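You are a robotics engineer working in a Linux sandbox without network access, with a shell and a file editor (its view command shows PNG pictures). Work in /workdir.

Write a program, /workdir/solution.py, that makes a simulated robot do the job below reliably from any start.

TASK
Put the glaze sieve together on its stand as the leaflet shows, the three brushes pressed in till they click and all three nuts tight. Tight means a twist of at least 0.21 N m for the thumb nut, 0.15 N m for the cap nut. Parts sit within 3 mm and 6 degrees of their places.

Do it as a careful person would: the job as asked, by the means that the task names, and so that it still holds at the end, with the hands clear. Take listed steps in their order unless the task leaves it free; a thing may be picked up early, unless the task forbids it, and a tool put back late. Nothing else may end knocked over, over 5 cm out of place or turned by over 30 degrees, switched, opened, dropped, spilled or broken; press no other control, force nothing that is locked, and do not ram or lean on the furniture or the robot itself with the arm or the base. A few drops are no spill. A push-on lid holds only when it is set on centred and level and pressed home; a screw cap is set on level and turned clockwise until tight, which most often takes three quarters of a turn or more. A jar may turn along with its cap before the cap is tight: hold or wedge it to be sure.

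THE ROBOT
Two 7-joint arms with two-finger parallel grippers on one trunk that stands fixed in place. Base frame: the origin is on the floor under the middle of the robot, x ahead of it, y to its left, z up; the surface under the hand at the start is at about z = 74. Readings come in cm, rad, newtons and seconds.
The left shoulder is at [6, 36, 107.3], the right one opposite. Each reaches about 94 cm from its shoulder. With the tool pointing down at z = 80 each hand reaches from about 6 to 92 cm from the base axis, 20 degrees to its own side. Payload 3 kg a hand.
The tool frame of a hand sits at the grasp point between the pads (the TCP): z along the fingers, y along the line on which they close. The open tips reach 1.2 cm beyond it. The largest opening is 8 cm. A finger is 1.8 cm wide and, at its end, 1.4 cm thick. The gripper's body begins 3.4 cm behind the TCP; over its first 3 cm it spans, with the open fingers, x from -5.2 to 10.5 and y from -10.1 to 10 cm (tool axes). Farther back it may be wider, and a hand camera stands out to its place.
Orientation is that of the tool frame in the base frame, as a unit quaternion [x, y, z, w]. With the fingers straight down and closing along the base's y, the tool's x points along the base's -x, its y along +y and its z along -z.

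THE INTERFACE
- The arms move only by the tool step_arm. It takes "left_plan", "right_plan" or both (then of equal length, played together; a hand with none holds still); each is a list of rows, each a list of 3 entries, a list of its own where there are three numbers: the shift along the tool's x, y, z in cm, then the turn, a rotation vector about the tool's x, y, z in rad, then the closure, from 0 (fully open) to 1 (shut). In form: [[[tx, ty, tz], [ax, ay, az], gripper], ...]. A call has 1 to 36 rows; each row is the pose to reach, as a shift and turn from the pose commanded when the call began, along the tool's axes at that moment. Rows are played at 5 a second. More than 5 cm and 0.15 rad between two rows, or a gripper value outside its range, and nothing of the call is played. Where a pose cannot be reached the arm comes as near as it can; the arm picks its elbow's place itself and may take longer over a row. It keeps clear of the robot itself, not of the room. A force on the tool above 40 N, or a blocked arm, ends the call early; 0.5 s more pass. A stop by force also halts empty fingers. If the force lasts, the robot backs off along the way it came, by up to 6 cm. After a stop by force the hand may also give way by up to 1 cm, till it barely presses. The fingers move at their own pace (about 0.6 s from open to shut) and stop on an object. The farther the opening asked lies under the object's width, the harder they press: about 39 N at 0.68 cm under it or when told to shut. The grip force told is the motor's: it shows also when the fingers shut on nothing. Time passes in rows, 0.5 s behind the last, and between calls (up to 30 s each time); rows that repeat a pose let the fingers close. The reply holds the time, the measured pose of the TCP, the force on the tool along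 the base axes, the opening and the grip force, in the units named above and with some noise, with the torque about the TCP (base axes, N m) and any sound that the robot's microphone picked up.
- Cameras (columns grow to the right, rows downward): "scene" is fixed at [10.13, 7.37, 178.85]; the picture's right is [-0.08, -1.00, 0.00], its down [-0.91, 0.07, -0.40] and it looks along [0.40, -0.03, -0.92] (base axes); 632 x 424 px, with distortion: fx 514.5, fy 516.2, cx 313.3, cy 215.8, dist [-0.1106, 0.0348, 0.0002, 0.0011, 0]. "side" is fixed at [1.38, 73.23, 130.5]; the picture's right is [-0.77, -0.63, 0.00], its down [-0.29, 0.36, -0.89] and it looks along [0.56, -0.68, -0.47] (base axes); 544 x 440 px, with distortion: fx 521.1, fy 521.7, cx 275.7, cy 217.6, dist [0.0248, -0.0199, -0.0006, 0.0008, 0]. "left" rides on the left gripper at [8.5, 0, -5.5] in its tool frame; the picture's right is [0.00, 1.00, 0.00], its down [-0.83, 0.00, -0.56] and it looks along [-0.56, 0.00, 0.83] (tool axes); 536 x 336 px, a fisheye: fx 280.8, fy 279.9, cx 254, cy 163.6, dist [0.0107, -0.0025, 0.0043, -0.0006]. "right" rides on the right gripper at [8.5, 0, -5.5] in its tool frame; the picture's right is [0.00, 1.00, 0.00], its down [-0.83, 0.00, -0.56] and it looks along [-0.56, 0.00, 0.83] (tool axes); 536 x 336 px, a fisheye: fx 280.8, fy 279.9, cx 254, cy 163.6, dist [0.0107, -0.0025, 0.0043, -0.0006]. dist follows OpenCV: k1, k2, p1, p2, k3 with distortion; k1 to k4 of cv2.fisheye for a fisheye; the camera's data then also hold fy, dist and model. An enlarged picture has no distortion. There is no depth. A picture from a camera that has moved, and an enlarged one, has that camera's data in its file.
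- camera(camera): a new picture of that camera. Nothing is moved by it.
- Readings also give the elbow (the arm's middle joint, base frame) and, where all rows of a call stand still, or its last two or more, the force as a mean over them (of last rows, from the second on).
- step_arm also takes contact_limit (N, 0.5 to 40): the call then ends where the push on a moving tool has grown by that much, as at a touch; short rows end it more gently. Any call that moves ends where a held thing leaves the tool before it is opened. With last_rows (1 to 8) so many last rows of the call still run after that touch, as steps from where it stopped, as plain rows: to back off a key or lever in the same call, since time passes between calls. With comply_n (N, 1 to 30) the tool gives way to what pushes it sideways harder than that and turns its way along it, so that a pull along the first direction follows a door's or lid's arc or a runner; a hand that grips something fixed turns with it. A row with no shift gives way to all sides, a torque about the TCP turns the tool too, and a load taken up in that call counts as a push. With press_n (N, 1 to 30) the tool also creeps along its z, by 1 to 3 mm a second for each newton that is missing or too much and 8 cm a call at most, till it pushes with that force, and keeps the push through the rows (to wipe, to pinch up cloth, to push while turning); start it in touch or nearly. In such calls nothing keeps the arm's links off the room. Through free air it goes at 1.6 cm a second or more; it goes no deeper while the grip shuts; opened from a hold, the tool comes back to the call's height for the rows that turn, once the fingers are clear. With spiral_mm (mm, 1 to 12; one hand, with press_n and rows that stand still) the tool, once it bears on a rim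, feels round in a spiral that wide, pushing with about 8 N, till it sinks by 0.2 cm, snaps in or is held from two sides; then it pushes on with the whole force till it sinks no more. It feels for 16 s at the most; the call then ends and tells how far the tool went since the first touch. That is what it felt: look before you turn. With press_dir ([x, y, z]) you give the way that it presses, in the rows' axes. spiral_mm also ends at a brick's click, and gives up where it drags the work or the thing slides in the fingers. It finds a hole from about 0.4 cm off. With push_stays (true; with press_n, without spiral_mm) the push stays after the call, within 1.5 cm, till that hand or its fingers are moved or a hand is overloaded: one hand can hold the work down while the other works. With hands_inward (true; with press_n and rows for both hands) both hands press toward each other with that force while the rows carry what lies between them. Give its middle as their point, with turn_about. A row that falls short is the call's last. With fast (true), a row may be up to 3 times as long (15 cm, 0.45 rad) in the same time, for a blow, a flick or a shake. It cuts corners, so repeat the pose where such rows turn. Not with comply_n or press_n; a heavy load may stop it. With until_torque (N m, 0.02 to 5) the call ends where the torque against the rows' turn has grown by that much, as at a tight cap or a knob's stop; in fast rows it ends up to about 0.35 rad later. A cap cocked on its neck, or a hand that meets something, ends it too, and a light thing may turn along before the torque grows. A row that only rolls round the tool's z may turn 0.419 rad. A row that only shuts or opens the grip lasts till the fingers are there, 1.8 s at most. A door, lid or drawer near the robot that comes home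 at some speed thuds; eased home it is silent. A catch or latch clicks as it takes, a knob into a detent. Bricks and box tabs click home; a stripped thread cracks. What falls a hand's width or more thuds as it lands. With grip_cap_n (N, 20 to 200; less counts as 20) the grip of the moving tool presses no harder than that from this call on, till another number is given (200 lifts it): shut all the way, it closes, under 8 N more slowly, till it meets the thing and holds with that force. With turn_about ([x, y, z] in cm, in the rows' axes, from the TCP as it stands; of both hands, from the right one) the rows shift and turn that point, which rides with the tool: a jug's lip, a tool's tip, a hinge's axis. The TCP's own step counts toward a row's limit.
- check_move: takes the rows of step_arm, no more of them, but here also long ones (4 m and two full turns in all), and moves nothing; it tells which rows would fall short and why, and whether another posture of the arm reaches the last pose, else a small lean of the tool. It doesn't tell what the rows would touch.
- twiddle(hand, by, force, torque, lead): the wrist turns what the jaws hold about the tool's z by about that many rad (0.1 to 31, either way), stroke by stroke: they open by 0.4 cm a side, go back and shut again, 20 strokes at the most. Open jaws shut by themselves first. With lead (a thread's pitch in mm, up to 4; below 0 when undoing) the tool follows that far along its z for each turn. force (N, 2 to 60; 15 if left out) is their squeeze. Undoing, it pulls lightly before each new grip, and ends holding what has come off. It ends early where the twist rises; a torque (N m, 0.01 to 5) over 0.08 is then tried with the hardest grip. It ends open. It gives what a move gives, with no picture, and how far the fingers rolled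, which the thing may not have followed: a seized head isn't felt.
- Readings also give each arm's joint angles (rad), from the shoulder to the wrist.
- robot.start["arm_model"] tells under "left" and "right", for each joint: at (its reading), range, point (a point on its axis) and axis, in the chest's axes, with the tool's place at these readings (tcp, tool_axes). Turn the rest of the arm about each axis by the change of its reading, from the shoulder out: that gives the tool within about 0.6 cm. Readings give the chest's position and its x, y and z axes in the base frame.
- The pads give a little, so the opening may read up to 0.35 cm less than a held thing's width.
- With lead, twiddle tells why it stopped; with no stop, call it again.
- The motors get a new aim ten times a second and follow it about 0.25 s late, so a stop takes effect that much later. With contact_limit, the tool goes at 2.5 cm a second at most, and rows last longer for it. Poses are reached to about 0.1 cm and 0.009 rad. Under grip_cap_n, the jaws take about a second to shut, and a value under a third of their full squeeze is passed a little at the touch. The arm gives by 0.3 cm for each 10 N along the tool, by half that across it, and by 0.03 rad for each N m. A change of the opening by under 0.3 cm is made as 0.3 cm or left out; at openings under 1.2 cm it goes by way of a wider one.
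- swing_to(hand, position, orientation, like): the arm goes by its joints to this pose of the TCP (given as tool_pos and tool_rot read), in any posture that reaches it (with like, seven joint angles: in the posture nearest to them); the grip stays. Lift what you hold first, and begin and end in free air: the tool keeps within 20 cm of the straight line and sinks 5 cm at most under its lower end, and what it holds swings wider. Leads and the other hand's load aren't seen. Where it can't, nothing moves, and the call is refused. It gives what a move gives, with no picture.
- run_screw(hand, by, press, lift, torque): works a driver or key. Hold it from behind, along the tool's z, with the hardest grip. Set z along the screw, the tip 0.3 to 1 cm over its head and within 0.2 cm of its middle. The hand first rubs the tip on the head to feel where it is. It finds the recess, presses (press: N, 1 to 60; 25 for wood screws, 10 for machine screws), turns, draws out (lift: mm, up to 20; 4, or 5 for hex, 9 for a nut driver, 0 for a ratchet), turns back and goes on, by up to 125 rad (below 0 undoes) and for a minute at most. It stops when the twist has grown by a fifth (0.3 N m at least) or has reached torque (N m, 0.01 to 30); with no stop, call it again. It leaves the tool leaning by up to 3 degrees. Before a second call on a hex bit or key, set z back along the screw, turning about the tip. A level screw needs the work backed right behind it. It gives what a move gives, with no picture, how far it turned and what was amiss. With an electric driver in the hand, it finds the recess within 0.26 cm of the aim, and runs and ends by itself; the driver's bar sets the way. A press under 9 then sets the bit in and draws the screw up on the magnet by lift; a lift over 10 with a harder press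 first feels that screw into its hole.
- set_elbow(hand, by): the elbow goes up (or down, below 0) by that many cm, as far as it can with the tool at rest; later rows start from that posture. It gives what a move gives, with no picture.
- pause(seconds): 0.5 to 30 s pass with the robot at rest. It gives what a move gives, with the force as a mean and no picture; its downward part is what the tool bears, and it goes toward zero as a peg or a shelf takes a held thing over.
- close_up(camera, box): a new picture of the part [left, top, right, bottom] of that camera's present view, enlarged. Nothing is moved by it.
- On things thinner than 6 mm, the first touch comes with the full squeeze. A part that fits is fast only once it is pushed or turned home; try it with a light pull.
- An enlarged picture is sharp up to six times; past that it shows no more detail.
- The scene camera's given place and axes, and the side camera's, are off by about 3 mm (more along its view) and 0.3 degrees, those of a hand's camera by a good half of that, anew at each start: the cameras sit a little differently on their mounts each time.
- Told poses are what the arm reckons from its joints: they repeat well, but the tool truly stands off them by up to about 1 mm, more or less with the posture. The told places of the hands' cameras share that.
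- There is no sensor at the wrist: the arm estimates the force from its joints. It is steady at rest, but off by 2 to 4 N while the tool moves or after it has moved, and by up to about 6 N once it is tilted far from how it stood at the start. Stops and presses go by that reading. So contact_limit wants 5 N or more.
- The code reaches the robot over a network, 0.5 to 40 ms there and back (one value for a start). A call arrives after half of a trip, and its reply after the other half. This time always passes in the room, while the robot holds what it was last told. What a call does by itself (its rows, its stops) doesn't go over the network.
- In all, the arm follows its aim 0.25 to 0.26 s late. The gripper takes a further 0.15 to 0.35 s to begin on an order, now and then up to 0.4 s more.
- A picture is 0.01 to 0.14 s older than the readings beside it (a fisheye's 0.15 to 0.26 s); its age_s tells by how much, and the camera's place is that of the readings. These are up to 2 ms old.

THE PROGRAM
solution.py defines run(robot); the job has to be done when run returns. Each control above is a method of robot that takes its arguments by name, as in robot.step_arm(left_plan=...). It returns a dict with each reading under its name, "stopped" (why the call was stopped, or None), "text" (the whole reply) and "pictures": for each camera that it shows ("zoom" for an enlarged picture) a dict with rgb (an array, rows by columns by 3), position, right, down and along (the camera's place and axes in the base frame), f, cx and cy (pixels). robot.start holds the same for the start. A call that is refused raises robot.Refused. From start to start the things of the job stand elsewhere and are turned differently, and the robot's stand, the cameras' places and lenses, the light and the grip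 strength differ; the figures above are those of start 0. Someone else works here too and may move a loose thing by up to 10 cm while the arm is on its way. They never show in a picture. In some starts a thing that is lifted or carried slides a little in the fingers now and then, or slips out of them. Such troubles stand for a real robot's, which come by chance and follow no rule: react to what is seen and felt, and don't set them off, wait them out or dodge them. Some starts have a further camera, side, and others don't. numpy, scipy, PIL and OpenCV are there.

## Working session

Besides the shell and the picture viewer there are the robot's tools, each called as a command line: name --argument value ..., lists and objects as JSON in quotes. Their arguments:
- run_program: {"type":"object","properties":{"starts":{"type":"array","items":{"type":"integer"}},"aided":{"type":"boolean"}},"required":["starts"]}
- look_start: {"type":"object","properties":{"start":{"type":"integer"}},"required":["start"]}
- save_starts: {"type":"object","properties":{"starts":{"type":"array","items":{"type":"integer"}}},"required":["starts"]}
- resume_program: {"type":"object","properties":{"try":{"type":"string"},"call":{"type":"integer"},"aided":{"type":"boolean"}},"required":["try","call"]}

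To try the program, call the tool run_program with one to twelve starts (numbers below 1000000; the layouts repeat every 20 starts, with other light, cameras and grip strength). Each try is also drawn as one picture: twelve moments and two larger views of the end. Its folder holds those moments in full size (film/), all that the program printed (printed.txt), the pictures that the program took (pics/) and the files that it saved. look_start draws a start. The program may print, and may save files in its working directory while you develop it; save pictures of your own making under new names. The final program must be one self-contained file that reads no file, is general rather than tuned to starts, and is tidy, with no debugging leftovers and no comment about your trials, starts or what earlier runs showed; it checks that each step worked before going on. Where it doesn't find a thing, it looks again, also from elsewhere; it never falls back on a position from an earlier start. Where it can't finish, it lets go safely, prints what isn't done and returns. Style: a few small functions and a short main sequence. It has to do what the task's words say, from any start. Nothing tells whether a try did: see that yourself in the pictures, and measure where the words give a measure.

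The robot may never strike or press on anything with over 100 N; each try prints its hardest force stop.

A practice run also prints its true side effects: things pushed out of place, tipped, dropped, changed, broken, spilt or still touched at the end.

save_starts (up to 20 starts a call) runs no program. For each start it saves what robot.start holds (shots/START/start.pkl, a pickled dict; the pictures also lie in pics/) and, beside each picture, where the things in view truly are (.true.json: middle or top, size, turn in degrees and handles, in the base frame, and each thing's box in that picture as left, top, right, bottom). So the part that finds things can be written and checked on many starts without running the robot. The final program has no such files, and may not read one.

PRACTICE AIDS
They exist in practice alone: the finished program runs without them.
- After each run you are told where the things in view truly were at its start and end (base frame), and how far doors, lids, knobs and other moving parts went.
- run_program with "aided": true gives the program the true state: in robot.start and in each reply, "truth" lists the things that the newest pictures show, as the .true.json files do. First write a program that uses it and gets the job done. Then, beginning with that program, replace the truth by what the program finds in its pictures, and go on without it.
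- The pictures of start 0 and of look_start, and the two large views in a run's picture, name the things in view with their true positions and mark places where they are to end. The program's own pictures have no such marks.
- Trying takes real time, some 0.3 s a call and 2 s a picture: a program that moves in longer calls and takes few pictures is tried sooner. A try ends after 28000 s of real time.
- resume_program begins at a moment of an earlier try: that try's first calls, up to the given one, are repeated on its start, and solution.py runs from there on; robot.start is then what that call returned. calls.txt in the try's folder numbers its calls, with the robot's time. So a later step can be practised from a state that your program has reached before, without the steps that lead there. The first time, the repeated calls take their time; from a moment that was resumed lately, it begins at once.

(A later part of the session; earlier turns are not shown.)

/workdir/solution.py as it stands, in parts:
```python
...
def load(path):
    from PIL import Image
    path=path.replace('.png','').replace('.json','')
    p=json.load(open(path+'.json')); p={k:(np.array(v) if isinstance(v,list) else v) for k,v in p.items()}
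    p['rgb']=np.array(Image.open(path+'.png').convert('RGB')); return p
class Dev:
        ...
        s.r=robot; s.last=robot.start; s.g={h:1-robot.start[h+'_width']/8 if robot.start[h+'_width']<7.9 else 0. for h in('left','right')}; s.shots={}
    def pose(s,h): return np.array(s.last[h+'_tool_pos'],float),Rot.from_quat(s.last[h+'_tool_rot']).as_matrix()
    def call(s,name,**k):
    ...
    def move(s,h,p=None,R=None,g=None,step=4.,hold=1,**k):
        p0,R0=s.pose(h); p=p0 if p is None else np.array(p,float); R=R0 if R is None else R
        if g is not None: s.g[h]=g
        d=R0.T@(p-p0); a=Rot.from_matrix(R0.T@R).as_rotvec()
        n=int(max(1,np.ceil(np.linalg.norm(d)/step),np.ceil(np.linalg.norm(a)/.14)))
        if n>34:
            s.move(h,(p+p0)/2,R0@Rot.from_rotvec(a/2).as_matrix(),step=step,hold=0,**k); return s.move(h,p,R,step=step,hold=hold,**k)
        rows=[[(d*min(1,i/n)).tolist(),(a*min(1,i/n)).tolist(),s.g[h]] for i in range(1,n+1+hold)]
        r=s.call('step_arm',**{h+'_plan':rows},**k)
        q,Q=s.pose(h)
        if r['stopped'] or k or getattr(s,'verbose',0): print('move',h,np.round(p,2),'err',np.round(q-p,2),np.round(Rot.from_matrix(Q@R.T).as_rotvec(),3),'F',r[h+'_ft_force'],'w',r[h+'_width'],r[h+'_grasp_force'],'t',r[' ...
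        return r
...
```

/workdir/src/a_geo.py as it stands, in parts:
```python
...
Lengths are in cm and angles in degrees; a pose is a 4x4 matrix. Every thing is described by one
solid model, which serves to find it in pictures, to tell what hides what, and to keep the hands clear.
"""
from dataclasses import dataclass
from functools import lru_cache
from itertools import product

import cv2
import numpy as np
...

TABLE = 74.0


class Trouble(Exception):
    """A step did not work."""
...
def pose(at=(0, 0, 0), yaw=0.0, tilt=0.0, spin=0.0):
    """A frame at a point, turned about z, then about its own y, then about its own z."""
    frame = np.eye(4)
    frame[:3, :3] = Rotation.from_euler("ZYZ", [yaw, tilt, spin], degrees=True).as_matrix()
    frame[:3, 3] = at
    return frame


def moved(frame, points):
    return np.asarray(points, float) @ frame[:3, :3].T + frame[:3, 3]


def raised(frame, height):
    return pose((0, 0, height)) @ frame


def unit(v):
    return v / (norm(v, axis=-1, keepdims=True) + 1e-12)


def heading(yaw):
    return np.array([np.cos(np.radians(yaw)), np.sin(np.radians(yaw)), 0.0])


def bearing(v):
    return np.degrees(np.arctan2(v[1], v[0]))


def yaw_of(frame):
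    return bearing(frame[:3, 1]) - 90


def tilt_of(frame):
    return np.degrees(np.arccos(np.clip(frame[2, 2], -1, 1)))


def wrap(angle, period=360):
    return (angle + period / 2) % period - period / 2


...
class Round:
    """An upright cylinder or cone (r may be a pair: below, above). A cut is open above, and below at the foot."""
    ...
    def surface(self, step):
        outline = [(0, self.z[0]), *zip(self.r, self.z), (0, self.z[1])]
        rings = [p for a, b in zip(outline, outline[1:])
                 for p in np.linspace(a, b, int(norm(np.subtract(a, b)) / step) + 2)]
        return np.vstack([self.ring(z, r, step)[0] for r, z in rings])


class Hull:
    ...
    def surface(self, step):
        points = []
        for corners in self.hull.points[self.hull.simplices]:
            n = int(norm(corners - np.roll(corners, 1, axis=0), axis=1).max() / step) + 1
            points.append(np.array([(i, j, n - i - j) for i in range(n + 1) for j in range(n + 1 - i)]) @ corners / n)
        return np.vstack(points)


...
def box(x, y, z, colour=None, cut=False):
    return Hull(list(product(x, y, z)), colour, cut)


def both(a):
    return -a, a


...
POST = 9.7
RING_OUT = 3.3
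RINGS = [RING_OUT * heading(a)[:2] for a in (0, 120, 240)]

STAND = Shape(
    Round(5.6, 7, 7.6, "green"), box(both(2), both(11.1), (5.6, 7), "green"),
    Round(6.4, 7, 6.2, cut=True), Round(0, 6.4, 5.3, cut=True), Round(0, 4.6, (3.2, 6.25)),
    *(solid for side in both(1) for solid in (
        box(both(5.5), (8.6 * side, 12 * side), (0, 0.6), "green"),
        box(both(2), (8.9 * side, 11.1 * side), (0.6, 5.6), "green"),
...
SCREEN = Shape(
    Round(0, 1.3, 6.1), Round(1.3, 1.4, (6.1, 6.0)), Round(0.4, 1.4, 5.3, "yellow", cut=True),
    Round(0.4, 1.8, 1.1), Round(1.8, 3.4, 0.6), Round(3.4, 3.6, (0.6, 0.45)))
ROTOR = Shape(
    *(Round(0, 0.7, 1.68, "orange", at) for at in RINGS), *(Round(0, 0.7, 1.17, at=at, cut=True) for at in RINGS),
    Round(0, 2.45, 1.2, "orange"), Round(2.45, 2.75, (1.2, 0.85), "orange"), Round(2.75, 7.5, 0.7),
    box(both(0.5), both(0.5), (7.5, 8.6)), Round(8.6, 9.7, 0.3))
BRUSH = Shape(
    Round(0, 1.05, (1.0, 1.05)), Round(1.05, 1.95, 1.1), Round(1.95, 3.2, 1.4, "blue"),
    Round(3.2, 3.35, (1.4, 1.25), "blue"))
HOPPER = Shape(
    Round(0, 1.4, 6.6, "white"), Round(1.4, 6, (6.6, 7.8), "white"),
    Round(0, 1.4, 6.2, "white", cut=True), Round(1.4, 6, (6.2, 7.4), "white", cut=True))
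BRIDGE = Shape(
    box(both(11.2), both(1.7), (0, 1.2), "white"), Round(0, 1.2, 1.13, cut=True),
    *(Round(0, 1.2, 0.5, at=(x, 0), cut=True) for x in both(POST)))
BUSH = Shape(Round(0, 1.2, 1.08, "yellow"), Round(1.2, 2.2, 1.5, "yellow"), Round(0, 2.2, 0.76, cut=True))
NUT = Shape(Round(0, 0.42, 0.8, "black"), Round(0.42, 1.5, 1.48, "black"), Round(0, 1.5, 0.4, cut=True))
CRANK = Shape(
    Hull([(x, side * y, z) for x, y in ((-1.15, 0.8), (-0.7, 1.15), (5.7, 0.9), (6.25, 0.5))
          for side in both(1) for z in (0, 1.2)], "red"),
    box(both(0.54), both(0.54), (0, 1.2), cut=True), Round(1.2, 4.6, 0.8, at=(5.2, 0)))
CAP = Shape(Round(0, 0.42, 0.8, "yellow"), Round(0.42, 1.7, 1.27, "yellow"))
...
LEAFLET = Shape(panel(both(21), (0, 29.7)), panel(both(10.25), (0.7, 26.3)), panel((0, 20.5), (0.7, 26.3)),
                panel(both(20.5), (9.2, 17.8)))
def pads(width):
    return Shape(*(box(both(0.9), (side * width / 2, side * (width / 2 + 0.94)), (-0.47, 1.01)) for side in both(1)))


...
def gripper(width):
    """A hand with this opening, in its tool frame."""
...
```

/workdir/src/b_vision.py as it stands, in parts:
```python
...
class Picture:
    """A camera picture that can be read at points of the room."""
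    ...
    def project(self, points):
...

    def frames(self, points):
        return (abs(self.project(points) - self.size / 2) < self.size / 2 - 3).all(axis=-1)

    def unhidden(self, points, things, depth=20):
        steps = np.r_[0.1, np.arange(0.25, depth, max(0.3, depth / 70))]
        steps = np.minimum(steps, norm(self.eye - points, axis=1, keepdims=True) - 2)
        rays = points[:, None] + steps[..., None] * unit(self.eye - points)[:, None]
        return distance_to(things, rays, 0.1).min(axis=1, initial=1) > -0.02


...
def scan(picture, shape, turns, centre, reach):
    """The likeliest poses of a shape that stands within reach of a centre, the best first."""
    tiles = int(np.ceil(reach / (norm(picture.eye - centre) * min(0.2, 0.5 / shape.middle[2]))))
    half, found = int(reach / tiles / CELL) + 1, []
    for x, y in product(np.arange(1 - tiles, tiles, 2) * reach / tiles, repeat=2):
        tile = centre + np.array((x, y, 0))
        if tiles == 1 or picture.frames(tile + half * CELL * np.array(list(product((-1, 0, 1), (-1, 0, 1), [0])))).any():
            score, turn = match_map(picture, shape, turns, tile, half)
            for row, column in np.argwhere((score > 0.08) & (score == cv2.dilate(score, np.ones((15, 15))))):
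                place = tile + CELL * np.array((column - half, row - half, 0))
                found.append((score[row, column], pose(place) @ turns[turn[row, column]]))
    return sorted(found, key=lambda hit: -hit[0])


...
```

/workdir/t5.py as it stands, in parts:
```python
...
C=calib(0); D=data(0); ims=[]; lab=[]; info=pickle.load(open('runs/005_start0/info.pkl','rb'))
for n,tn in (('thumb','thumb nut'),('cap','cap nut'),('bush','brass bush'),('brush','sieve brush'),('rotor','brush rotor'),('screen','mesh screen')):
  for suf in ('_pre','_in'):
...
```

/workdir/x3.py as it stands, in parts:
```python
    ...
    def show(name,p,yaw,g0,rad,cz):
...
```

View /workdir/v/a.png

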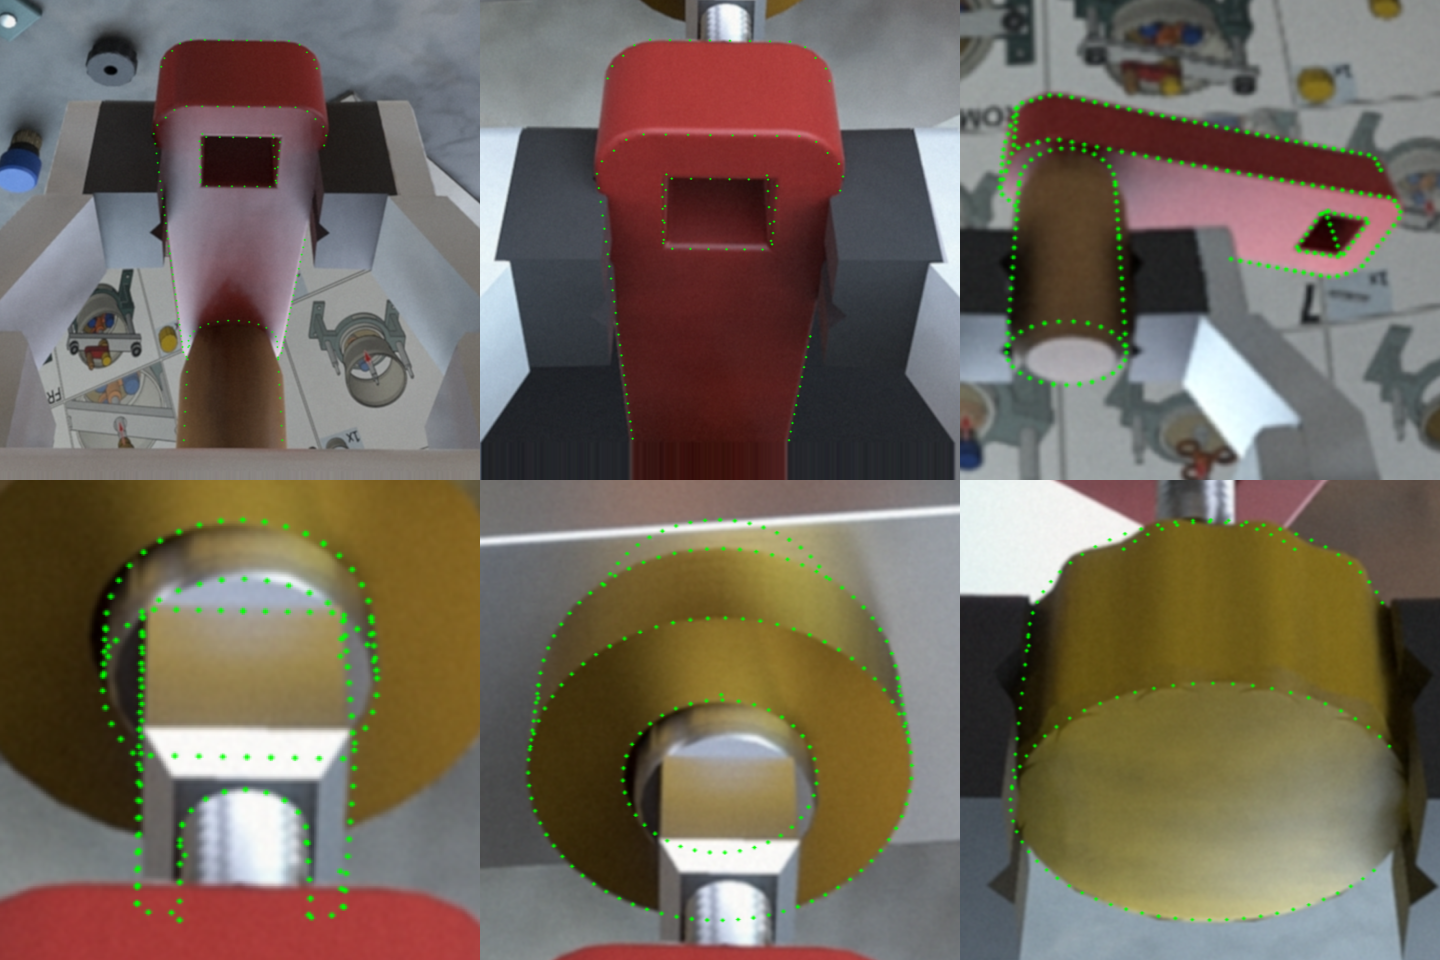

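```bash
cd /workdir && python3 - <<'E'
s=open('src/a_geo.py').read()
s=s.replace('box(both(0.5), both(0.5), (7.5, 8.6)), Round(8.6, 9.7, 0.3))','box(both(0.5), both(0.5), (7.5, 8.47)), box(both(0.38), both(0.38), (8.3, 8.6)), Round(8.6, 9.7, 0.3))')
s=s.replace('Round(1.2, 4.6, 0.8, at=(5.2, 0)))','Round(1.2, 4.1, 0.85, at=(KNOB, 0)),\n    Round(4.1, 4.6, (0.85, 0.6), at=(KNOB, 0)))')
s=s.replace('RING_OUT = 3.3\n','RING_OUT = 3.3\nKNOB = 5.2\n')
s+='''

@dataclass(eq=False)
class Grip:
    """A pose of the hand in a part's frame. Only a fitting grip serves to set the part in."""
    hand: np.ndarray
    width: float
    cost: float
    fitting: bool

    @property
    def opening(self):
        return max(self.width + 1.2, 2.2)


def grips(width, tips, leans=(-35, -20, -10, 0, 10, 20, 30, 40, 55), x=0.0, yaws=(0,), cost=0.0, fitting=True):
    """Grips that lean about the line of closing, with the finger tips this high over the part's foot."""
    return [Grip(pose((x, 0, tips + heading(abs(lean)) @ (1.15, 0.9, 0)), yaw, 180 + lean),
                 width, cost + abs(lean) / 15, fitting) for lean in leans for yaw in yaws]


@dataclass(eq=False)
class Kind:
    name: str
    shape: Shape
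    period: int     # it looks the same when turned by so much; 0 if it is round
    seat: float     # the height of its foot over the table once it is set in
    rise: float     # how far above that it begins to go in
    grips: list
    toppled: tuple  # the other ways in which it can lie, as (tilt, spin)

    @property
    def spins(self):
        return range(0, 360, self.period or 10)

    def lying(self, yaw, tilt=0, spin=0):
        """Its pose when it rests on z = 0 with its middle over the origin."""
        turn = pose(yaw=yaw, tilt=tilt, spin=spin)
        x, y, _ = moved(turn, self.shape.middle)
        return pose((-x, -y, -moved(turn, self.shape.surface())[:, 2].min())) @ turn

    def turns(self, tilt=0, spin=0):
        period = 360 if tilt % 180 else self.period
        return [self.lying(yaw, tilt, spin) for yaw in np.arange(0, period or 1, 35 / self.shape.radius)]


ROUND = range(0, 360, 10)
ON_SIDE_OR_HEAD = ((90, 0), (180, 0))
KINDS = {kind.name: kind for kind in (
    Kind("screen", SCREEN, 0, 6.4, 0.6, grips(1.15, 2.05, (-20, -10, 0, 10, 20, 30)), ()),
    Kind("rotor", ROTOR, 120, 8.2, 1.8, grips(1.35, 5.7, yaws=range(0, 120, 10)), ((108.6, 60),)),
    Kind("brush", BRUSH, 0, 6.95, 1.95, grips(2.7, 2.2), ON_SIDE_OR_HEAD),
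    Kind("hopper", HOPPER, 0, 7.0, 0.8, grips(0.4, 4.5, (-45, 45, 55), 7.5, both(90)), ()),
    Kind("bridge", BRIDGE, 180, 13.0, 2.6, grips(3.4, 0.2, [35], 1) + grips(3.4, 0.2, [-24], -1.6, cost=2), ()),
    Kind("bush", BUSH, 0, 13.0, 4.9, grips(2.95, 1.35), ON_SIDE_OR_HEAD),
    Kind("thumb nut", NUT, 0, 15.0, 0.6, grips(2.9, 0.3), ON_SIDE_OR_HEAD),
    Kind("crank", CRANK, 360, 15.7, 2.2,
         grips(2.15, 0.2, (-20, -10, 0, 10), 0.6) + grips(1.7, 2.5, x=KNOB, yaws=ROUND, fitting=False),
         ((90, 90), (90, -90))),
    Kind("cap nut", CAP, 0, 17.4, 0.5, grips(2.5, 0.4), ON_SIDE_OR_HEAD))}
'''
open('src/a_geo.py','w').write(s)
s=open('src/b_vision.py').read()
s=s.replace('''    def frames(self, points):''','''    def box(self, point, radius):
        """The part of the picture that shows a ball round that point."""
        middle, half = self.project(point), radius / norm(point - self.eye) * self.data["f"]
        corners = np.clip([middle - half, middle + half], 0, self.size)
        if np.ptp(corners, axis=0).min() < 10:
            raise Trouble("it is out of sight")
        return corners.ravel().tolist()

    def frames(self, points):''')
s+='''

def recognise(picture, kind, centre, reach, others):
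    """How surely a part of this kind lies near the centre, from 0 to 1, and its pose."""
    best = 0, None
    for tilt, spin in ((0, 0), *kind.toppled):
        for match, frame in scan(picture, kind.shape, kind.turns(tilt, spin), centre, reach)[:1]:
            with suppress(Trouble):
                turn = 15 / kind.shape.radius if kind.period or tilt % 180 else 0
                frame, share = fit(picture, kind.shape, frame, (0.15, 0.15, 0, 0, 0, turn), others)
                sure = (match + 2 * share) / 3 - (0.04 if tilt else 0)
                best = max(best, (sure, frame), key=first)
    return best
'''
s=s.replace('key=lambda hit: -hit[0])','key=first, reverse=True)')
open('src/b_vision.py','w').write(s)
s=open('src/a_geo.py').read()
s=s.replace('from dataclasses','from contextlib import suppress\nfrom dataclasses').replace('from itertools import product\n','from itertools import product\nfrom operator import itemgetter\n').replace('TABLE = 74.0\n','TABLE = 74.0\nfirst = itemgetter(0)\n')
open('src/a_geo.py','w').write(s)
E
cat > src/c_arm.py <<'E'


# ---------------------------------------------------------------- the arms

class Skyline:
    """The height of the things over each spot: a hand that stays above it can come and go straight up."""
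    CELL, SIZE = 0.2, 1200
    MARGINS = {1.6: 0, 0.8: 1, 0.4: 3}

    def __init__(self, things):
        top = np.full((self.SIZE, self.SIZE), TABLE, np.float32)
        for shape, frame in things:
            points = moved(frame, shape.surface())
            np.maximum.at(top, self.index(points), points[:, 2])
        self.tops = {margin: cv2.dilate(top, cv2.getStructuringElement(
            cv2.MORPH_ELLIPSE, (2 * round(margin / self.CELL) + 1,) * 2)) for margin in self.MARGINS}

    def index(self, points):
        return tuple(np.clip(np.rint(points[:, :2] / self.CELL + self.SIZE / 2), 0, self.SIZE - 1).astype(int).T)

    def room(self, points, margin=1.6):
        """How far the points could sink, with a margin to all sides."""
        return (points[:, 2] - self.tops[margin][self.index(points)]).min()

    def tightness(self, points):
        return next((cost for margin, cost in self.MARGINS.items() if self.room(points, margin) > 0.08), np.inf)


class Arm:
    def __init__(self, robot, side, readings):
        self.robot, self.side, self.readings = robot, side, readings
        self.sign = 1 if side == "left" else -1
        self.shoulder = np.array([6, 36 * self.sign, 107.3])
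        self.home = pose((35, 55 * self.sign, 110), 0, 180)
        self.lens, self.lens_frame = robot.camera(camera=side)["pictures"][side], self.frame
        self.correction = pose()
        self.closure = float(np.clip(1 - self.width / 8, 0, 1))
        self.load, self.held, self.least_width = None, None, 0
        self.heard = ""

    @property
    def frame(self):
        frame = pose(self.readings[self.side + "_tool_pos"])
        frame[:3, :3] = Rotation.from_quat(self.readings[self.side + "_tool_rot"]).as_matrix()
        return frame

    @property
    def width(self):
        return self.readings[self.side + "_width"]

    @property
    def body(self):
        return gripper(round(self.width, 1)), self.frame

    def call(self, control, **arguments):
        reply = getattr(self.robot, control)(**arguments)
        self.readings.update(reply)
        self.heard += "".join(line for line in reply["text"].splitlines() if "heard" in line)
        return reply

    def twist(self, place, yaw):
        """How far the wrist is turned from the middle of its range."""
        return wrap(yaw - bearing(place - self.shoulder) + 45 * self.sign)

    def coordinates(self, frame):
        """A hand pose as x, y, z, yaw, roll and lean, with the yaw inside the wrist's range."""
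        place = frame[:3, 3]
        yaw, roll, tilt = Rotation.from_matrix(frame[:3, :3]).as_euler("ZXY", degrees=True)
        middle = bearing(place - self.shoulder) - 45 * self.sign
        return np.r_[place, middle + self.twist(place, yaw), roll, wrap(tilt - 180)]

    def strain(self, frame):
        """How awkward a hand pose is for this arm."""
        twist = abs(self.twist(frame[:3, 3], yaw_of(frame)))
        stretch = norm((moved(frame, (0, 0, -21)) - self.shoulder)[:2])
        if twist > 152 or stretch > 82:
            return np.inf
        return (twist / 130) ** 2 + max(0, stretch - 62, 40 - stretch) ** 2 / 70

    def line(self, start, goal, step=4.0, turn=7.0):
        a, b = self.coordinates(start), self.coordinates(goal)
        count = int(max(norm((b - a)[:3]) / step, abs(b - a)[3:].sum() / turn)) + 1
        way = np.linspace(a, b, count + 1)[1:]
        frames = np.array([pose(place) for place in way[:, :3]])
        frames[:, :3, :3] = Rotation.from_euler("ZXY", way[:, 3:], degrees=True).as_matrix()
        return list(frames)

    def plan(self, frames):
        rows, last = [], np.zeros(3)
        for step in inv(self.frame) @ np.array(frames):
            turn = Rotation.from_matrix(step[:3, :3]).as_rotvec()
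            last = turn + unit(turn) * 2 * np.pi * round((last - turn) @ unit(turn) / (2 * np.pi))
            rows.append([step[:3, 3].tolist(), last.tolist(), self.closure])
        return {self.side + "_plan": rows}

    def reaches(self, *goals):
        frames = [f for a, b in zip((self.frame, *goals), goals) for f in self.line(a, b, 40, 50)]
        with suppress(self.robot.Refused):
            return "fall short" not in self.robot.check_move(**self.plan(frames))["text"]

    def follow(self, frames, **options):
        """Goes through the poses. Tells whether the hand got to the last one without being stopped."""
        for start in range(0, len(frames), 36):
            stopped = self.call("step_arm", **self.plan(frames[start:start + 36]), **options)["stopped"]
            if self.load and ("left the tool" in (stopped or "") or self.width < self.least_width):
                name, self.load = self.load.name, None
                raise Trouble(f"the {name} slipped out of the fingers")
            if stopped:
                return False
        return True

    def move(self, *goals, step=4.0, **options):
        frames = [f for a, b in zip((self.frame, *goals), goals) for f in self.line(a, b, step)]
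        if not self.follow(frames, **options) or gap(self.frame, goals[-1]) > 1.5:
            raise Trouble(f"the {self.side} hand was held up on its way")

    def creep(self, goal):
        self.move(goal, step=0.5, contact_limit=12)

    def settle(self, goal):
        for _ in range(5):
            if gap(self.frame, goal) > 0.04 or abs(self.frame - goal)[:3, :3].max() > 0.005:
                self.move(goal, step=0.3)

    def lower(self, depth, force):
        self.follow(self.line(self.frame, raised(self.frame, -depth), 0.15), contact_limit=force)

    def travel(self, goal, sky):
        """Goes over the skyline to the goal, or to a pose straight above it."""
        points = self.body[0].surface()
        if self.load:
            points = np.r_[points, moved(self.held, self.load.shape.surface())]
        way = [self.frame, *self.line(self.frame, goal, 1.5 if self.load else 2.5)]
        heights = [f[2, 3] + (1.5 if self.load else 3) - sky.room(moved(f, points)) for f in way]
        heights[0], heights[-1] = max(heights[0], way[0][2, 3]), max(heights[-1], goal[2, 3])
        heights = [max(heights[max(i - 1, 0):i + 2]) for i in range(len(way))]
        heights = np.minimum(np.maximum.accumulate(heights), np.maximum.accumulate(heights[::-1])[::-1])
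        way = [raised(f, height - f[2, 3]) for f, height in zip(way, heights)]
        self.move(way[0], step=1.5)
        self.move(*way[1:], step=3)

    def open(self, width):
        self.load, self.closure = None, 1 - width / 8
        self.follow([self.frame] * 3)

    def grasp(self, kind, part, width):
        self.closure = 1
        self.follow([self.frame] * 4)
        if abs(self.width - width) > 0.3 + 0.05 * width:
            raise Trouble(f"the fingers missed the {kind.name}")
        self.load, self.held, self.least_width = kind, inv(self.frame) @ part, self.width / 2

    def view(self, point=None, radius=0):
        """A picture from the hand's camera: all of it, or enlarged round a point."""
        self.call("pause", seconds=0.5)
        if point is None:
            data = self.robot.camera(camera=self.side)["pictures"][self.side]
        else:
            part = Picture(self.lens, self.frame @ inv(self.lens_frame)).box(point, radius)
            data = self.robot.close_up(camera=self.side, box=part)["pictures"]["zoom"]
        return Picture(data, self.frame @ self.correction @ inv(self.frame))

    def calibrate(self):
        """Learns how the camera sits on its mount from where it sees the finger pads."""
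        for width in (4.5, 6, 3):
            self.open(width)
            picture = self.view(self.frame[:3, 3], width / 2 + 2.5)
            seen, share = fit(picture, pads(self.width), self.frame, (0.2,) * 3 + (0.15,) * 3, pivot=pose(picture.eye))
            if share > 0.55:
                self.correction = inv(seen) @ self.frame
                return
        raise Trouble(f"the {self.side} camera does not show the fingers")
E
cat > src/d_job.py <<'E'


# ---------------------------------------------------------------- the bench

SURE = 0.55
PARTS = ["screen", "rotor", *["brush"] * 3, "hopper", "bridge", "bush", *["thumb nut"] * 2, "crank", "cap nut"]


@dataclass(eq=False)
class Part:
    kind: Kind
    frame: np.ndarray

    @property
    def middle(self):
        return moved(self.frame, self.kind.shape.middle)


def on_table(point):
    return np.array([point[0], point[1], TABLE])


class Bench:
    """The two arms and what is known of the things before them."""

    def __init__(self, robot):
        self.robot, readings = robot, dict(robot.start)
        self.arms = [Arm(robot, side, readings) for side in ("left", "right")]
        self.correction = pose()
        self.stand = self.leaflet = self.scene = None
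        self.loose, self.mounted, self.spots = [], [], []

    def things(self, *but):
        fixed = [(shape, frame) for shape, frame in ((STAND, self.stand), (LEAFLET, self.leaflet)) if frame is not None]
        return fixed + [(part.kind.shape, part.frame) for part in self.mounted + self.loose if part not in but]

    def sky(self, *but):
        margin = [] if self.leaflet is None else [(LEAFLET, self.leaflet @ pose((-0.8, 0, 0.8)))]
        return Skyline(self.things(*but) + margin)

    def part(self, name):
        return next(part for part in self.mounted if part.kind.name == name)

    def other(self, arm):
        return self.arms[1 - self.arms.index(arm)]

    def park(self, *arms):
        for arm in arms or self.arms:
            if gap(arm.frame, arm.home) > 3:
                arm.travel(arm.home, self.sky())

    def bring(self, arm, goal):
        """Takes a hand to a pose, coming down on it with care."""
        self.park(self.other(arm))
        arm.travel(goal, self.sky())
        above = raised(goal, arm.frame[2, 3] - goal[2, 3])
        if gap(above, goal) > 0.5:
            arm.move(above)
        arm.creep(goal)

    def overview(self, point=None, radius=0):
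        """A picture from the scene camera: all of it, or enlarged round a point."""
        if point is None:
            self.scene = Picture(self.robot.camera(camera="scene")["pictures"]["scene"], self.correction)
            return self.scene
        zoom = self.robot.close_up(camera="scene", box=self.scene.box(point, radius))["pictures"]["zoom"]
        return Picture(zoom, self.correction)

    def viewpoints(self, centre):
        """Cameras to search with, one after the other: the scene camera, then the hands' from all round."""
        self.park()
        yield self.overview, centre, 55, []
        for x, y in ((12, 8), (12, -8), (-14, -8), (-14, 8), (0, 30), (0, -30)):
            arm, spot = self.arms[y < 0], centre + (x, y, 0)
            with suppress(Trouble):
                self.park(self.other(arm))
                arm.open(8)
                arm.travel(pose(spot + (0, 0, 30), bearing(spot - arm.shoulder), 150) @ pose((-5, 0, 0)), self.sky())
            yield arm.view, spot, 22, [arm.body]

    def find_fixture(self, name, shape, centre, reach):
        turns = [pose(yaw=yaw) for yaw in np.arange(-32, 32, 50 / shape.radius)]
        for view, _, _, hand in self.viewpoints(on_table((58, 0))):
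            for match, frame in scan(view(), shape, turns, centre, reach)[:1]:
                with suppress(Trouble):
                    close = view(moved(frame, shape.middle), shape.radius + 1)
                    frame, share = fit(close, shape, frame, (0.4, 0.4, 0, 0, 0, 1.5), hand)
                    if match > 0.18 and share > 0.45:
                        return frame
        raise Trouble(f"the {name} is nowhere to be seen")

    def measure_stand(self):
        """Takes the stand's place from a hand's camera, and with it the error of the scene camera."""
        arm = self.arms[int(self.stand[1, 3] < 0)]
        for yaw in (0, 40, -40):
            self.bring(arm, self.stand @ pose(yaw=yaw) @ pose((5, 0, 24), 0, 180))
            frame, share = fit(arm.view(moved(self.stand, (0, 0, 8)), 15), STAND, self.stand, (0.6, 0.6, 0, 0, 0, 1), [arm.body])
            if share > 0.5:
                self.correction = pose(frame[:3, 3] - self.stand[:3, 3])
                self.stand, self.leaflet = frame, self.correction @ self.leaflet
                return
        raise Trouble("the stand can't be made out from near by")

    def sightings(self, view, whole, kind, count, centre, reach, things):
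        """Looks closely at the likeliest places of a kind of part."""
        tried = []
        for _, frame in scan(whole, kind.shape, kind.turns(), centre, reach):
            spot = moved(frame, kind.shape.middle)
            hidden = not whole.unhidden(moved(frame, kind.shape.surface(1.5)), things, 35).any()
            if len(tried) < count + 3 and not hidden and all(norm(spot - other) > 2 for other in tried):
                tried.append(spot)
                with suppress(Trouble):
                    sure, frame = recognise(view(spot, kind.shape.radius + 5), kind, on_table(spot), 3, things)
                    if sure > SURE:
                        yield sure, Part(kind, frame)

    def survey(self, needed=None):
        """Finds the parts that are not on the stand yet."""
        wanted = Counter(PARTS) - Counter(part.kind.name for part in self.mounted)
        missing, seen = wanted, []
        for view, centre, reach, hand in self.viewpoints(self.stand[:3, 3]):
            whole, things = view(), self.things(*self.loose) + hand
            for name in missing:
                seen += self.sightings(view, whole, KINDS[name], wanted[name], centre, reach, things)
            missing, self.loose = wanted.copy(), []
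            for _, part in sorted(seen, key=first, reverse=True):
                if missing[part.kind.name] and all(norm(part.middle - other.middle) > 2 for other in self.loose):
                    self.loose.append(part)
                    missing -= Counter([part.kind.name])
            if not missing:
                return
        if needed and missing[needed] == wanted[needed]:
            raise Trouble(f"the {needed} is nowhere to be seen")

    def free_spot(self, part):
        """An open place between those where the parts lay, which both hands reach."""
        others = np.vstack([moved(frame, shape.surface())[:, :2] for shape, frame in self.things(part)])

        def merit(spot):
            stretch = max(norm((spot - arm.shoulder)[:2]) for arm in self.arms)
            return min(norm(others - spot[:2], axis=1).min(), 13) - max(stretch - 66, 0) / 2
        return max(self.spots, key=merit)


def get_ready(bench):
    bench.park()
    bench.stand = bench.find_fixture("stand", STAND, on_table((58, 0)), 28)
    bench.leaflet = bench.find_fixture("leaflet", LEAFLET, bench.stand[:3, 3] + (22, 0, 0), 18)
    for arm in bench.arms:
        arm.calibrate()
    bench.measure_stand()
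    bench.survey()
    bench.spots = [on_table((a.middle + b.middle) / 2) for a, b in combinations(bench.loose, 2)]


# ---------------------------------------------------------------- picking up and setting down

@dataclass(eq=False)
class Plan:
    arm: Arm
    grip: Grip
    pick: np.ndarray
    place: np.ndarray


def above_table(hand, grip):
    lowest = moved(hand, gripper(grip.opening).surface())[:, 2].min()
    return raised(hand, max(0, TABLE + 0.18 - lowest))


def make_plan(bench, part, targets, fitting):
    """The easiest way to take a part to one of the target poses, if there is any."""
    sky, shape = bench.sky(part), part.kind.shape

    def rated(hands, grip):
        for hand in (above_table(hand, grip) for hand in hands if abs(hand[2, 1]) < 0.08 and hand[2, 2] < -0.5):
            tightness = sky.tightness(moved(hand, gripper(grip.opening).surface()))
            yield from ((tightness + arm.strain(hand), arm, hand) for arm in bench.arms)

    def on_part(hand):
        pad = moved(inv(part.frame) @ hand, (0, 0, 0.6))
        return (pad > shape.low).all() and (pad < shape.high).all()

    picks = [(cost + grip.cost + gap(arm.frame, hand) / 100, arm, hand, grip)
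             for grip in part.kind.grips if grip.fitting or not fitting
             for cost, arm, hand in rated([part.frame @ pose(yaw=spin) @ grip.hand for spin in part.kind.spins], grip)
             if cost < np.inf and on_part(hand)]
    places = lru_cache(None)(lambda grip: sorted(rated([target @ grip.hand for target in targets], grip), key=first))
    plans = []
    for cost, arm, pick, grip in sorted(picks, key=first):
        if len(plans) < 150:
            plans += [(cost + more, Plan(arm, grip, pick, place))
                      for more, by, place in places(grip) if by is arm and more < np.inf][:2]
    for _, plan in sorted(plans, key=first)[:60]:
        if plan.arm.reaches(raised(plan.pick, 15), plan.pick, raised(plan.pick, 15), raised(plan.place, 10), plan.place):
            return plan


def look_at(bench, arm, part):
    """Finds a loose part again with the hand's camera. Gives how far it is from where it was thought."""
    others, before = [*bench.things(part), arm.body], part.frame
    for reach in (2, 11):
        picture = arm.view(part.middle, part.kind.shape.radius + reach)
        sure, frame = recognise(picture, part.kind, on_table(part.middle), reach, others)
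        if sure > SURE and all(gap(frame, other.frame) > 2 for other in bench.loose if other is not part):
            part.frame = nearest_spin(part.kind, frame, before)
            return norm(moved(part.frame - before, part.kind.shape.surface()), axis=1).max()
    raise Trouble(f"the {part.kind.name} is not where it was")


def nearest_spin(kind, frame, like):
    """The pose, among those that are the same for this kind of part, which is turned most like another."""
    turn = (inv(frame) @ like)[:2, :2]
    spin = bearing((turn[0, 0] + turn[1, 1], turn[1, 0] - turn[0, 1]))
    return frame @ pose(yaw=spin - wrap(spin, kind.period) if kind.period else spin)


def choose(bench, name, seat):
    """A part and a plan to set it in; failing that, a plan to stand it in the open first."""
    kind = KINDS[name]
    parts = sorted((part for part in bench.loose if part.kind is kind), key=lambda part: gap(part.frame, bench.stand))
    for part in parts:
        if tilt_of(part.frame) < 20 and (plan := make_plan(bench, part, [seat @ pose(yaw=s) for s in kind.spins], True)):
            return part, plan, True
    for part in parts:
        tilt, spin = max(tilt_of(part.frame) - 90, 0), bearing(part.frame[2, :2] * (-1, 1))
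        targets = [pose(bench.free_spot(part), yaw) @ kind.lying(0, tilt, spin) for yaw in range(0, 360, 20)]
        if plan := make_plan(bench, part, targets, False):
            return part, plan, False
    raise Trouble(f"no hand can get at the {name}")


def pick_up(bench, name, seat):
    for _ in range(4):
        part, plan, direct = choose(bench, name, seat)
        arm, hold = plan.arm, inv(part.frame) @ plan.pick
        top = moved(part.frame, part.kind.shape.surface())[:, 2].max()
        hover = top + 1.5 - moved(plan.pick, gripper(plan.grip.opening).surface())[:, 2].min()
        arm.open(plan.grip.opening)
        bench.bring(arm, raised(plan.pick, hover))
        if look_at(bench, arm, part) < 0.35:
            pick = above_table(part.frame @ hold, plan.grip)
            arm.settle(raised(pick, hover))
            arm.creep(pick)
            arm.settle(pick)
            arm.grasp(part.kind, part.frame, plan.grip.width)
            bench.loose.remove(part)
            return plan, direct
    raise Trouble(f"the {name} does not stay in one place")


def let_go(arm, opening):
    """Opens the fingers and lifts the hand off. Gives the part as it was left."""
    part = Part(arm.load, arm.frame @ arm.held)
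    arm.open(opening)
    top = moved(part.frame, part.kind.shape.surface())[:, 2].max()
    arm.move(raised(arm.frame, max(top + 3 - arm.frame[2, 3], 2)), step=0.8)
    return part


def stand_down(bench, arm, place):
    """Leaves the held part on the table."""
    def height(hand):
        return moved(hand @ arm.held, arm.load.shape.surface())[:, 2].min() - TABLE
    bench.bring(arm, raised(place, max(1.2 - height(place), 1)))
    arm.lower(height(arm.frame) + 0.1, 7)
    bench.loose.append(let_go(arm, arm.width + 1.4))


def fetch(bench, name, seat):
    """Ends with the part in a hand, in a grip that serves to set it in."""
    for _ in range(5):
        plan, direct = pick_up(bench, name, seat)
        if direct:
            return plan
        stand_down(bench, plan.arm, plan.place)
        look_at(bench, plan.arm, bench.loose[-1])
    raise Trouble(f"the {name} can't be brought into a good grip")


# ---------------------------------------------------------------- setting parts in

@dataclass(eq=False)
class Seat:
    """Where a part goes: on which thing, and where on it as seen from above."""
    shape: Shape
    base: np.ndarray
    offset: np.ndarray
    play: float

    def target(self, kind):
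        frame = self.base @ self.offset
        return pose((frame[0, 3], frame[1, 3], TABLE + kind.seat), yaw_of(frame))


def aim(bench, arm, seat):
    """Sees the held part and its seat in one picture. Gives the hand's pose with the part home."""
    kind, part = arm.load, arm.frame @ arm.held
    entry = raised(seat.target(kind), kind.rise)[:3, 3]
    picture = arm.view((entry + moved(part, kind.shape.middle)) / 2, kind.shape.radius + (6 if kind.shape is BRUSH else 2.5))
    others = [thing for thing in bench.things() if thing[0] is not seat.shape] + [arm.body]
    upright = pose(arm.frame[:3, 3], yaw_of(arm.frame))
    seen, share = fit(picture, kind.shape, part, (0.12, 0.06, 0.25, 1, 3, 1.5), [*others, (seat.shape, seat.base)], upright)
    if share < 0.45:
        raise Trouble(f"the {kind.name} has shifted in the fingers")
    arm.held = inv(arm.frame) @ seen
    with suppress(Trouble):
        base, share = fit(picture, seat.shape, seat.base, (0.1, 0.1, 0, 0, 0, seat.play), [*others, (kind.shape, seen)])
        if share > 0.4:
            seat.base = base
    return nearest_spin(kind, seat.target(kind), seen) @ inv(arm.held)


def set_in(bench, plan, seat):
    arm, kind, goal = plan.arm, plan.arm.load, plan.place
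    bench.bring(arm, raised(goal, kind.rise + 1.6))
    for _ in range(3):
        goal = aim(bench, arm, seat)
        arm.creep(raised(goal, kind.rise + 0.7))
        goal = aim(bench, arm, seat)
        arm.settle(raised(goal, kind.rise + 0.35))
        arm.lower(kind.rise + 0.6, 10)
        if arm.frame[2, 3] - goal[2, 3] > 0.2:
            arm.follow([arm.frame] * 10, press_n=9, spiral_mm=3, press_dir=(-arm.frame[2, :3]).tolist())
        if arm.frame[2, 3] - goal[2, 3] < (0.95 if kind.shape is BRUSH else 0.2):
            return
        arm.move(raised(goal, kind.rise + 1.6), step=0.5)
    raise Trouble(f"the {kind.name} does not go in")


def check_seated(bench, arm, part, seat):
    target = nearest_spin(part.kind, seat.target(part.kind), part.frame)
    picture = arm.view(part.middle, part.kind.shape.radius + 1.5)
    seen, share = fit(picture, part.kind.shape, target, (0.15, 0.15, 0.2, 2, 2, 2), [*bench.things(), arm.body])
    if share < 0.4 or gap(seen, target) > 0.4 or tilt_of(seen) > 8:
        raise Trouble(f"the {part.kind.name} does not sit in its place")
    part.frame = target


def mount(bench, name, on=None, at=(0, 0), yaw=0, finish=None):
    """Sets a part onto the stand or onto a part that is there; `finish` is done before the hand lets go."""
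    for tries_left in range(5, -1, -1):
        base = bench.part(on) if on else None
        seat = Seat(base.kind.shape if on else STAND, base.frame if on else bench.stand, pose((*at, 0), yaw),
                    4 if on == "rotor" else 0.3)
        try:
            plan = fetch(bench, name, seat.target(KINDS[name]))
            plan.arm.heard = ""
            set_in(bench, plan, seat)
            if finish:
                finish(bench, plan.arm, seat)
            if base:
                base.frame = seat.base
            part = let_go(plan.arm, plan.grip.opening)
            check_seated(bench, plan.arm, part, seat)
            bench.mounted.append(part)
            return plan.arm, part
        except Trouble as trouble:
            if not tries_left:
                raise
            print(f"{trouble}; looking again")
            free_hands(bench)
            bench.survey(name)


def free_hands(bench):
    """Stands whatever is held on the table and takes both hands away."""
    for arm in bench.arms:
        if arm.load:
            spot = bench.free_spot(None)
            stand_down(bench, arm, pose(spot - (arm.frame @ arm.held)[:3, 3]) @ arm.frame)
        elif arm.closure == 1:
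            arm.open(min(arm.width + 1.5, 8))
    bench.park()


# ---------------------------------------------------------------- the steps

def press_till_click(bench, arm, seat):
    for _ in range(3):
        if "snap" in arm.heard or "click" in arm.heard:
            return
        arm.lower(2, 32)
    raise Trouble("the brush does not click")


def read_rotor(bench, arm):
    """Measures how the rotor is turned, which its rings and its square tell together."""
    rotor = bench.part("rotor")
    picture = arm.view(rotor.middle, 7)
    others = [*bench.things(rotor), arm.body]
    fits = [fit(picture, ROTOR, rotor.frame @ pose(yaw=yaw), (0.1, 0.1, 0, 0, 0, 5), others) for yaw in range(0, 360, 15)]
    rotor.frame = max(fits, key=itemgetter(1))[0]


def blocking_poses(bench, direction):
    """The way of a level hand whose open fingers go round the knob of a crank that points in this direction."""
    return [pose(bench.stand[:3, 3] + out * heading(direction) + (0, 0, up), direction + 180, 80)
            for out, up in ((19, 32), (19, 19.2), (11, 19.2), (5.8, 19.2))]


def turn_to_helper(bench, arm, seat):
    """Turns the crank that was just set on to where a hand can hold it."""
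    now, axis = yaw_of(arm.frame @ arm.held), pose(seat.base[:3, 3])
    options = [(abs(turn), turn, helper) for helper in bench.arms for side in (58, 122)
               for turn in [wrap(yaw_of(bench.stand) + helper.sign * side - now)]]
    for _, turn, helper in sorted(options, key=first):
        turns = [axis @ pose(yaw=angle) @ inv(axis) for angle in np.linspace(0, turn, int(abs(turn) / 5) + 2)]
        twist = arm.twist(arm.frame[:3, 3], yaw_of(arm.frame)) + turn
        if abs(twist) < 158 and helper.reaches(*blocking_poses(bench, now + turn)):
            arm.move(*(step @ raised(arm.frame, 0.15) for step in turns))
            seat.base = turns[-1] @ seat.base
            return
    raise Trouble("no hand can hold the crank")


def close_on(bench, arm, nut):
    """Puts an upright, open hand round a nut that sits on its thread."""
    def hand():
        place = nut.frame[:3, 3]
        return pose(place + (0, 0, 1.5), bearing(place - arm.shoulder) - 45 * arm.sign, 180)
    if gap(arm.frame, hand()) > 1:
        arm.open(4.2)
        bench.bring(arm, raised(hand(), 2.5))
        find_nut(bench, arm, nut)
        arm.settle(raised(hand(), 2.5))
    arm.creep(hand())
    arm.settle(hand())


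def find_nut(bench, arm, nut):
    seen, share = fit(arm.view(nut.middle, 3.5), nut.kind.shape, nut.frame, (0.1, 0.1, 0.25, 0, 0, 0), [arm.body])
    if share < 0.4:
        raise Trouble(f"the {nut.kind.name} is not on its thread")
    nut.frame = seen


def tighten(bench, arm, nut, pitch, torque, height):
    for _ in range(8):
        close_on(bench, arm, nut)
        reply = arm.call("twiddle", hand=arm.side, by=15, force=15, torque=torque, lead=pitch)
        find_nut(bench, arm, nut)
        if "torque asked" in (reply["stopped"] or "") and nut.frame[2, 3] < TABLE + height + 0.25:
            return
    raise Trouble(f"the {nut.kind.name} does not get tight")


def fit_thumb_nut(bench, side):
    arm, nut = mount(bench, "thumb nut", at=(0, side * POST))
    tighten(bench, bench.arms[side < 0], nut, pitch=1.25, torque=0.32, height=14.2)


def fit_crank(bench):
    arm = min(bench.arms, key=lambda arm: gap(arm.frame, bench.stand))
    read_rotor(bench, arm)
    mount(bench, "crank", on="rotor", yaw=-90, finish=turn_to_helper)


def fit_cap_nut(bench):
    """One hand turns the cap nut while the other keeps the crank from turning along."""
    _, nut = mount(bench, "cap nut", on="rotor")
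    crank = bench.part("crank")
    direction = yaw_of(crank.frame)
    helper = bench.arms[int(wrap(direction - yaw_of(bench.stand)) < 0)]
    arm, way = bench.other(helper), blocking_poses(bench, direction)
    close_on(bench, arm, nut)
    helper.open(3.4)
    helper.move(*way[:3], step=2.5)
    try:
        helper.creep(way[3])
        helper.open(2.4)
        tighten(bench, arm, nut, pitch=1.0, torque=0.25, height=16.85)
    finally:
        helper.open(3.4)
        helper.move(way[2], step=1)
        helper.move(way[1], way[0], helper.home)
    arm.call("twiddle", hand=arm.side, by=np.radians((direction - yaw_of(bench.stand) + 90) % 360), force=15)


STEPS = [
    ("screen", lambda bench: mount(bench, "screen")),
    ("rotor", lambda bench: mount(bench, "rotor", on="screen", yaw=yaw_of(bench.stand) - yaw_of(bench.part("screen").frame))),
    *((f"brush {n}", lambda bench, at=at: mount(bench, "brush", on="rotor", at=at, finish=press_till_click))
      for n, at in enumerate(RINGS, 1)),
    ("hopper", lambda bench: mount(bench, "hopper", on="screen")),
    ("bridge", lambda bench: mount(bench, "bridge", yaw=90)),
    ("bush", lambda bench: mount(bench, "bush", on="bridge")),
    ("left thumb nut", lambda bench: fit_thumb_nut(bench, 1)),
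    ("right thumb nut", lambda bench: fit_thumb_nut(bench, -1)),
    ("crank", fit_crank),
    ("cap nut", fit_cap_nut)]


def run(robot):
    bench, to_do = Bench(robot), list(STEPS)
    try:
        get_ready(bench)
        while to_do:
            to_do[0][1](bench)
            to_do.pop(0)
        print("The sieve is together.")
    except (Trouble, robot.Refused) as trouble:
        print(f"Stopped: {trouble}. Not done: {', '.join(name for name, _ in to_do)}.")
    with suppress(Trouble, robot.Refused):
        free_hands(bench)
E
python3 - <<'E'
s=open('/workdir/src/a_geo.py').read()
s=s.replace('from contextlib','from collections import Counter\nfrom contextlib').replace('import product','import combinations, product')
s=s.replace('''def unit(v):''','''def gap(a, b):
    return norm(a[:3, 3] - b[:3, 3])


def unit(v):''')
open('/workdir/src/a_geo.py','w').write(s)
E
cat > hooks.py <<'E'


# ======== development hooks (not part of the final program)
import time as _t, pickle as _p, os as _os, traceback as _tb
np.set_printoptions(precision=2,suppress=True,linewidth=200)
_log=open('log.txt','w'); _T0=_t.time(); _N=[0]; _G={'depth':0}
def L(*a): print('%4d %4d'%(_t.time()-_T0,_G.get('sim',0)),*a,file=_log,flush=True)
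def _f(F): return '%s y%.1f t%.1f'%(F[:3,3],wrap(yaw_of(F)),tilt_of(F))
_NAMES={id(v):k for k,v in list(globals().items()) if isinstance(v,Shape)}
_TN={'mesh screen':'SCREEN','brush rotor':'ROTOR','sieve hopper':'HOPPER','sieve bridge':'BRIDGE','brass bush':'BUSH','sieve crank':'CRANK','sieve brush':'BRUSH','thumb nut':'NUT','cap nut':'CAP'}
_fit=fit
def fit(picture,shape,frame,spread,others=(),pivot=None):
    G,s=_fit(picture,shape,frame,spread,others,pivot); n=_NAMES.get(id(shape),'pads'); who=_tb.extract_stack()[-2].name
    if not hasattr(picture,'n'):
        _N[0]+=1; picture.n=_N[0]; cv2.imwrite('p%03d.jpg'%picture.n,np.uint8(picture.rgb)[...,::-1],[1,93])
    with open('fits.pkl','ab') as f: _p.dump(dict(n=picture.n,data={k:v for k,v in picture.data.items() if k!='rgb'},eye=picture.eye,axes=picture.axes,shape=n,frame=frame,spread=spread,pivot=pivot,out=G,share=s,who=who,truth=_G.get('truth'),
        others=[(_NAMES.get(id(a)) or float(2*a.solids[3].hull.points[:,1].min()),b) for a,b in others]),f)
    if who not in('recognise','read_rotor','<listcomp>','<genexpr>'):
        m=moved(G,shape.middle); tr=[t for t in _G.get('truth') or [] if _TN.get(t['name'])==n]; tr=min(tr,key=lambda t:norm(t['centre']-m)) if tr else None
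        L('   fit',who,'p%03d'%picture.n,n,'%.2f'%s,_f(G),'d',G[:3,3]-frame[:3,3],'ERR %s y%d t%d'%(m-tr['centre'],tr['yaw'],tr['tilt']) if tr else '')
    return G,s
def _wrap(name,show):
    f=globals()[name]
    def g(*a,**k):
        try: r=f(*a,**k)
        except Trouble as e: L(name,'TROUBLE',e); raise
        L(name,show(r,*a)); return r
    globals()[name]=g
_wrap('recognise',lambda r,p,kind,c,reach,*a:'p%03d %s r%d %.2f %s'%(getattr(p,'n',0),kind.name,reach,r[0],_f(r[1]) if r[1] is not None else c))
_wrap('make_plan',lambda r,b,part,t,fitting:'%s %s %s'%(part.kind.name,fitting,r and (r.arm.side,r.arm.coordinates(r.pick),r.arm.coordinates(r.place))))
for _n in ('set_in','check_seated','look_at','pick_up','stand_down','press_till_click','turn_to_helper','tighten','get_ready','free_hands'): _wrap(_n,lambda r,*a:'ok %.2f'%r if isinstance(r,float) else 'ok')
_wrap('aim',lambda r,b,arm,*a:'goal %s held %s'%(arm.coordinates(r),arm.held[:3,3]))
_wrap('read_rotor',lambda r,b,*a:_f(b.part('rotor').frame))
_mount=mount
def mount(bench,name,*a,**k):
    L('=== MOUNT',name,'call',_G['calls']); _G['bench']=bench; return _mount(bench,name,*a,**k)
class _Robot:
    def __init__(s,r): s.r=r; s.start=r.start; s.Refused=r.Refused; _G['calls']=0
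    def __getattr__(s,name):
        def f(**k):
            _G['calls']+=1
            try: r=getattr(s.r,name)(**k)
            except s.r.Refused as e: L('REFUSED',name,e); raise
            _G['sim']=r.get('time_s',_G.get('sim',0))
            if name in('camera','close_up'): _G['truth']=r.get('truth')
            h=k.get('hand') or ('left' if 'left_plan' in k else 'right')
            extra=[l[:110] for l in r['text'].split('\n') if not l.startswith(('left_','right_','chest','time_s','stops so far'))]
            if name=='check_move':
                if 'short' in r['text']: L('  check',r['text'][:150])
            elif name in('step_arm','twiddle','pause') and (extra or k.get('press_n') or k.get('contact_limit',12)!=12):
                L(' ',name,_G['calls'],h,{a:b for a,b in k.items() if a in('contact_limit','press_n','by')},r[h+'_tool_pos'],'F',r[h+'_ft_force'],'w',r[h+'_width'],extra)
            return r
        return f
_run=run
def run(robot):
    _run(_Robot(robot)); print('real %d s'%(_t.time()-_T0))
E
cat > build.sh <<'E'
#!/bin/sh
# ./build.sh dev -> with logging hooks (log.txt, pNNN.jpg, fits.pkl in the run folder); ./build.sh -> final
cd /workdir; cat src/a_geo.py src/b_vision.py src/c_arm.py src/d_job.py > solution.py
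[ "$1" = dev ] && cat hooks.py >> solution.py
python3 -m py_compile solution.py
E
chmod +x build.sh; ./build.sh dev
cd /tmp && time python3 -c "
import runpy; runpy.run_path('/workdir/solution.py')"
```

```text
real	0m0.590s
user	0m0.738s
sys	0m0.096s
```

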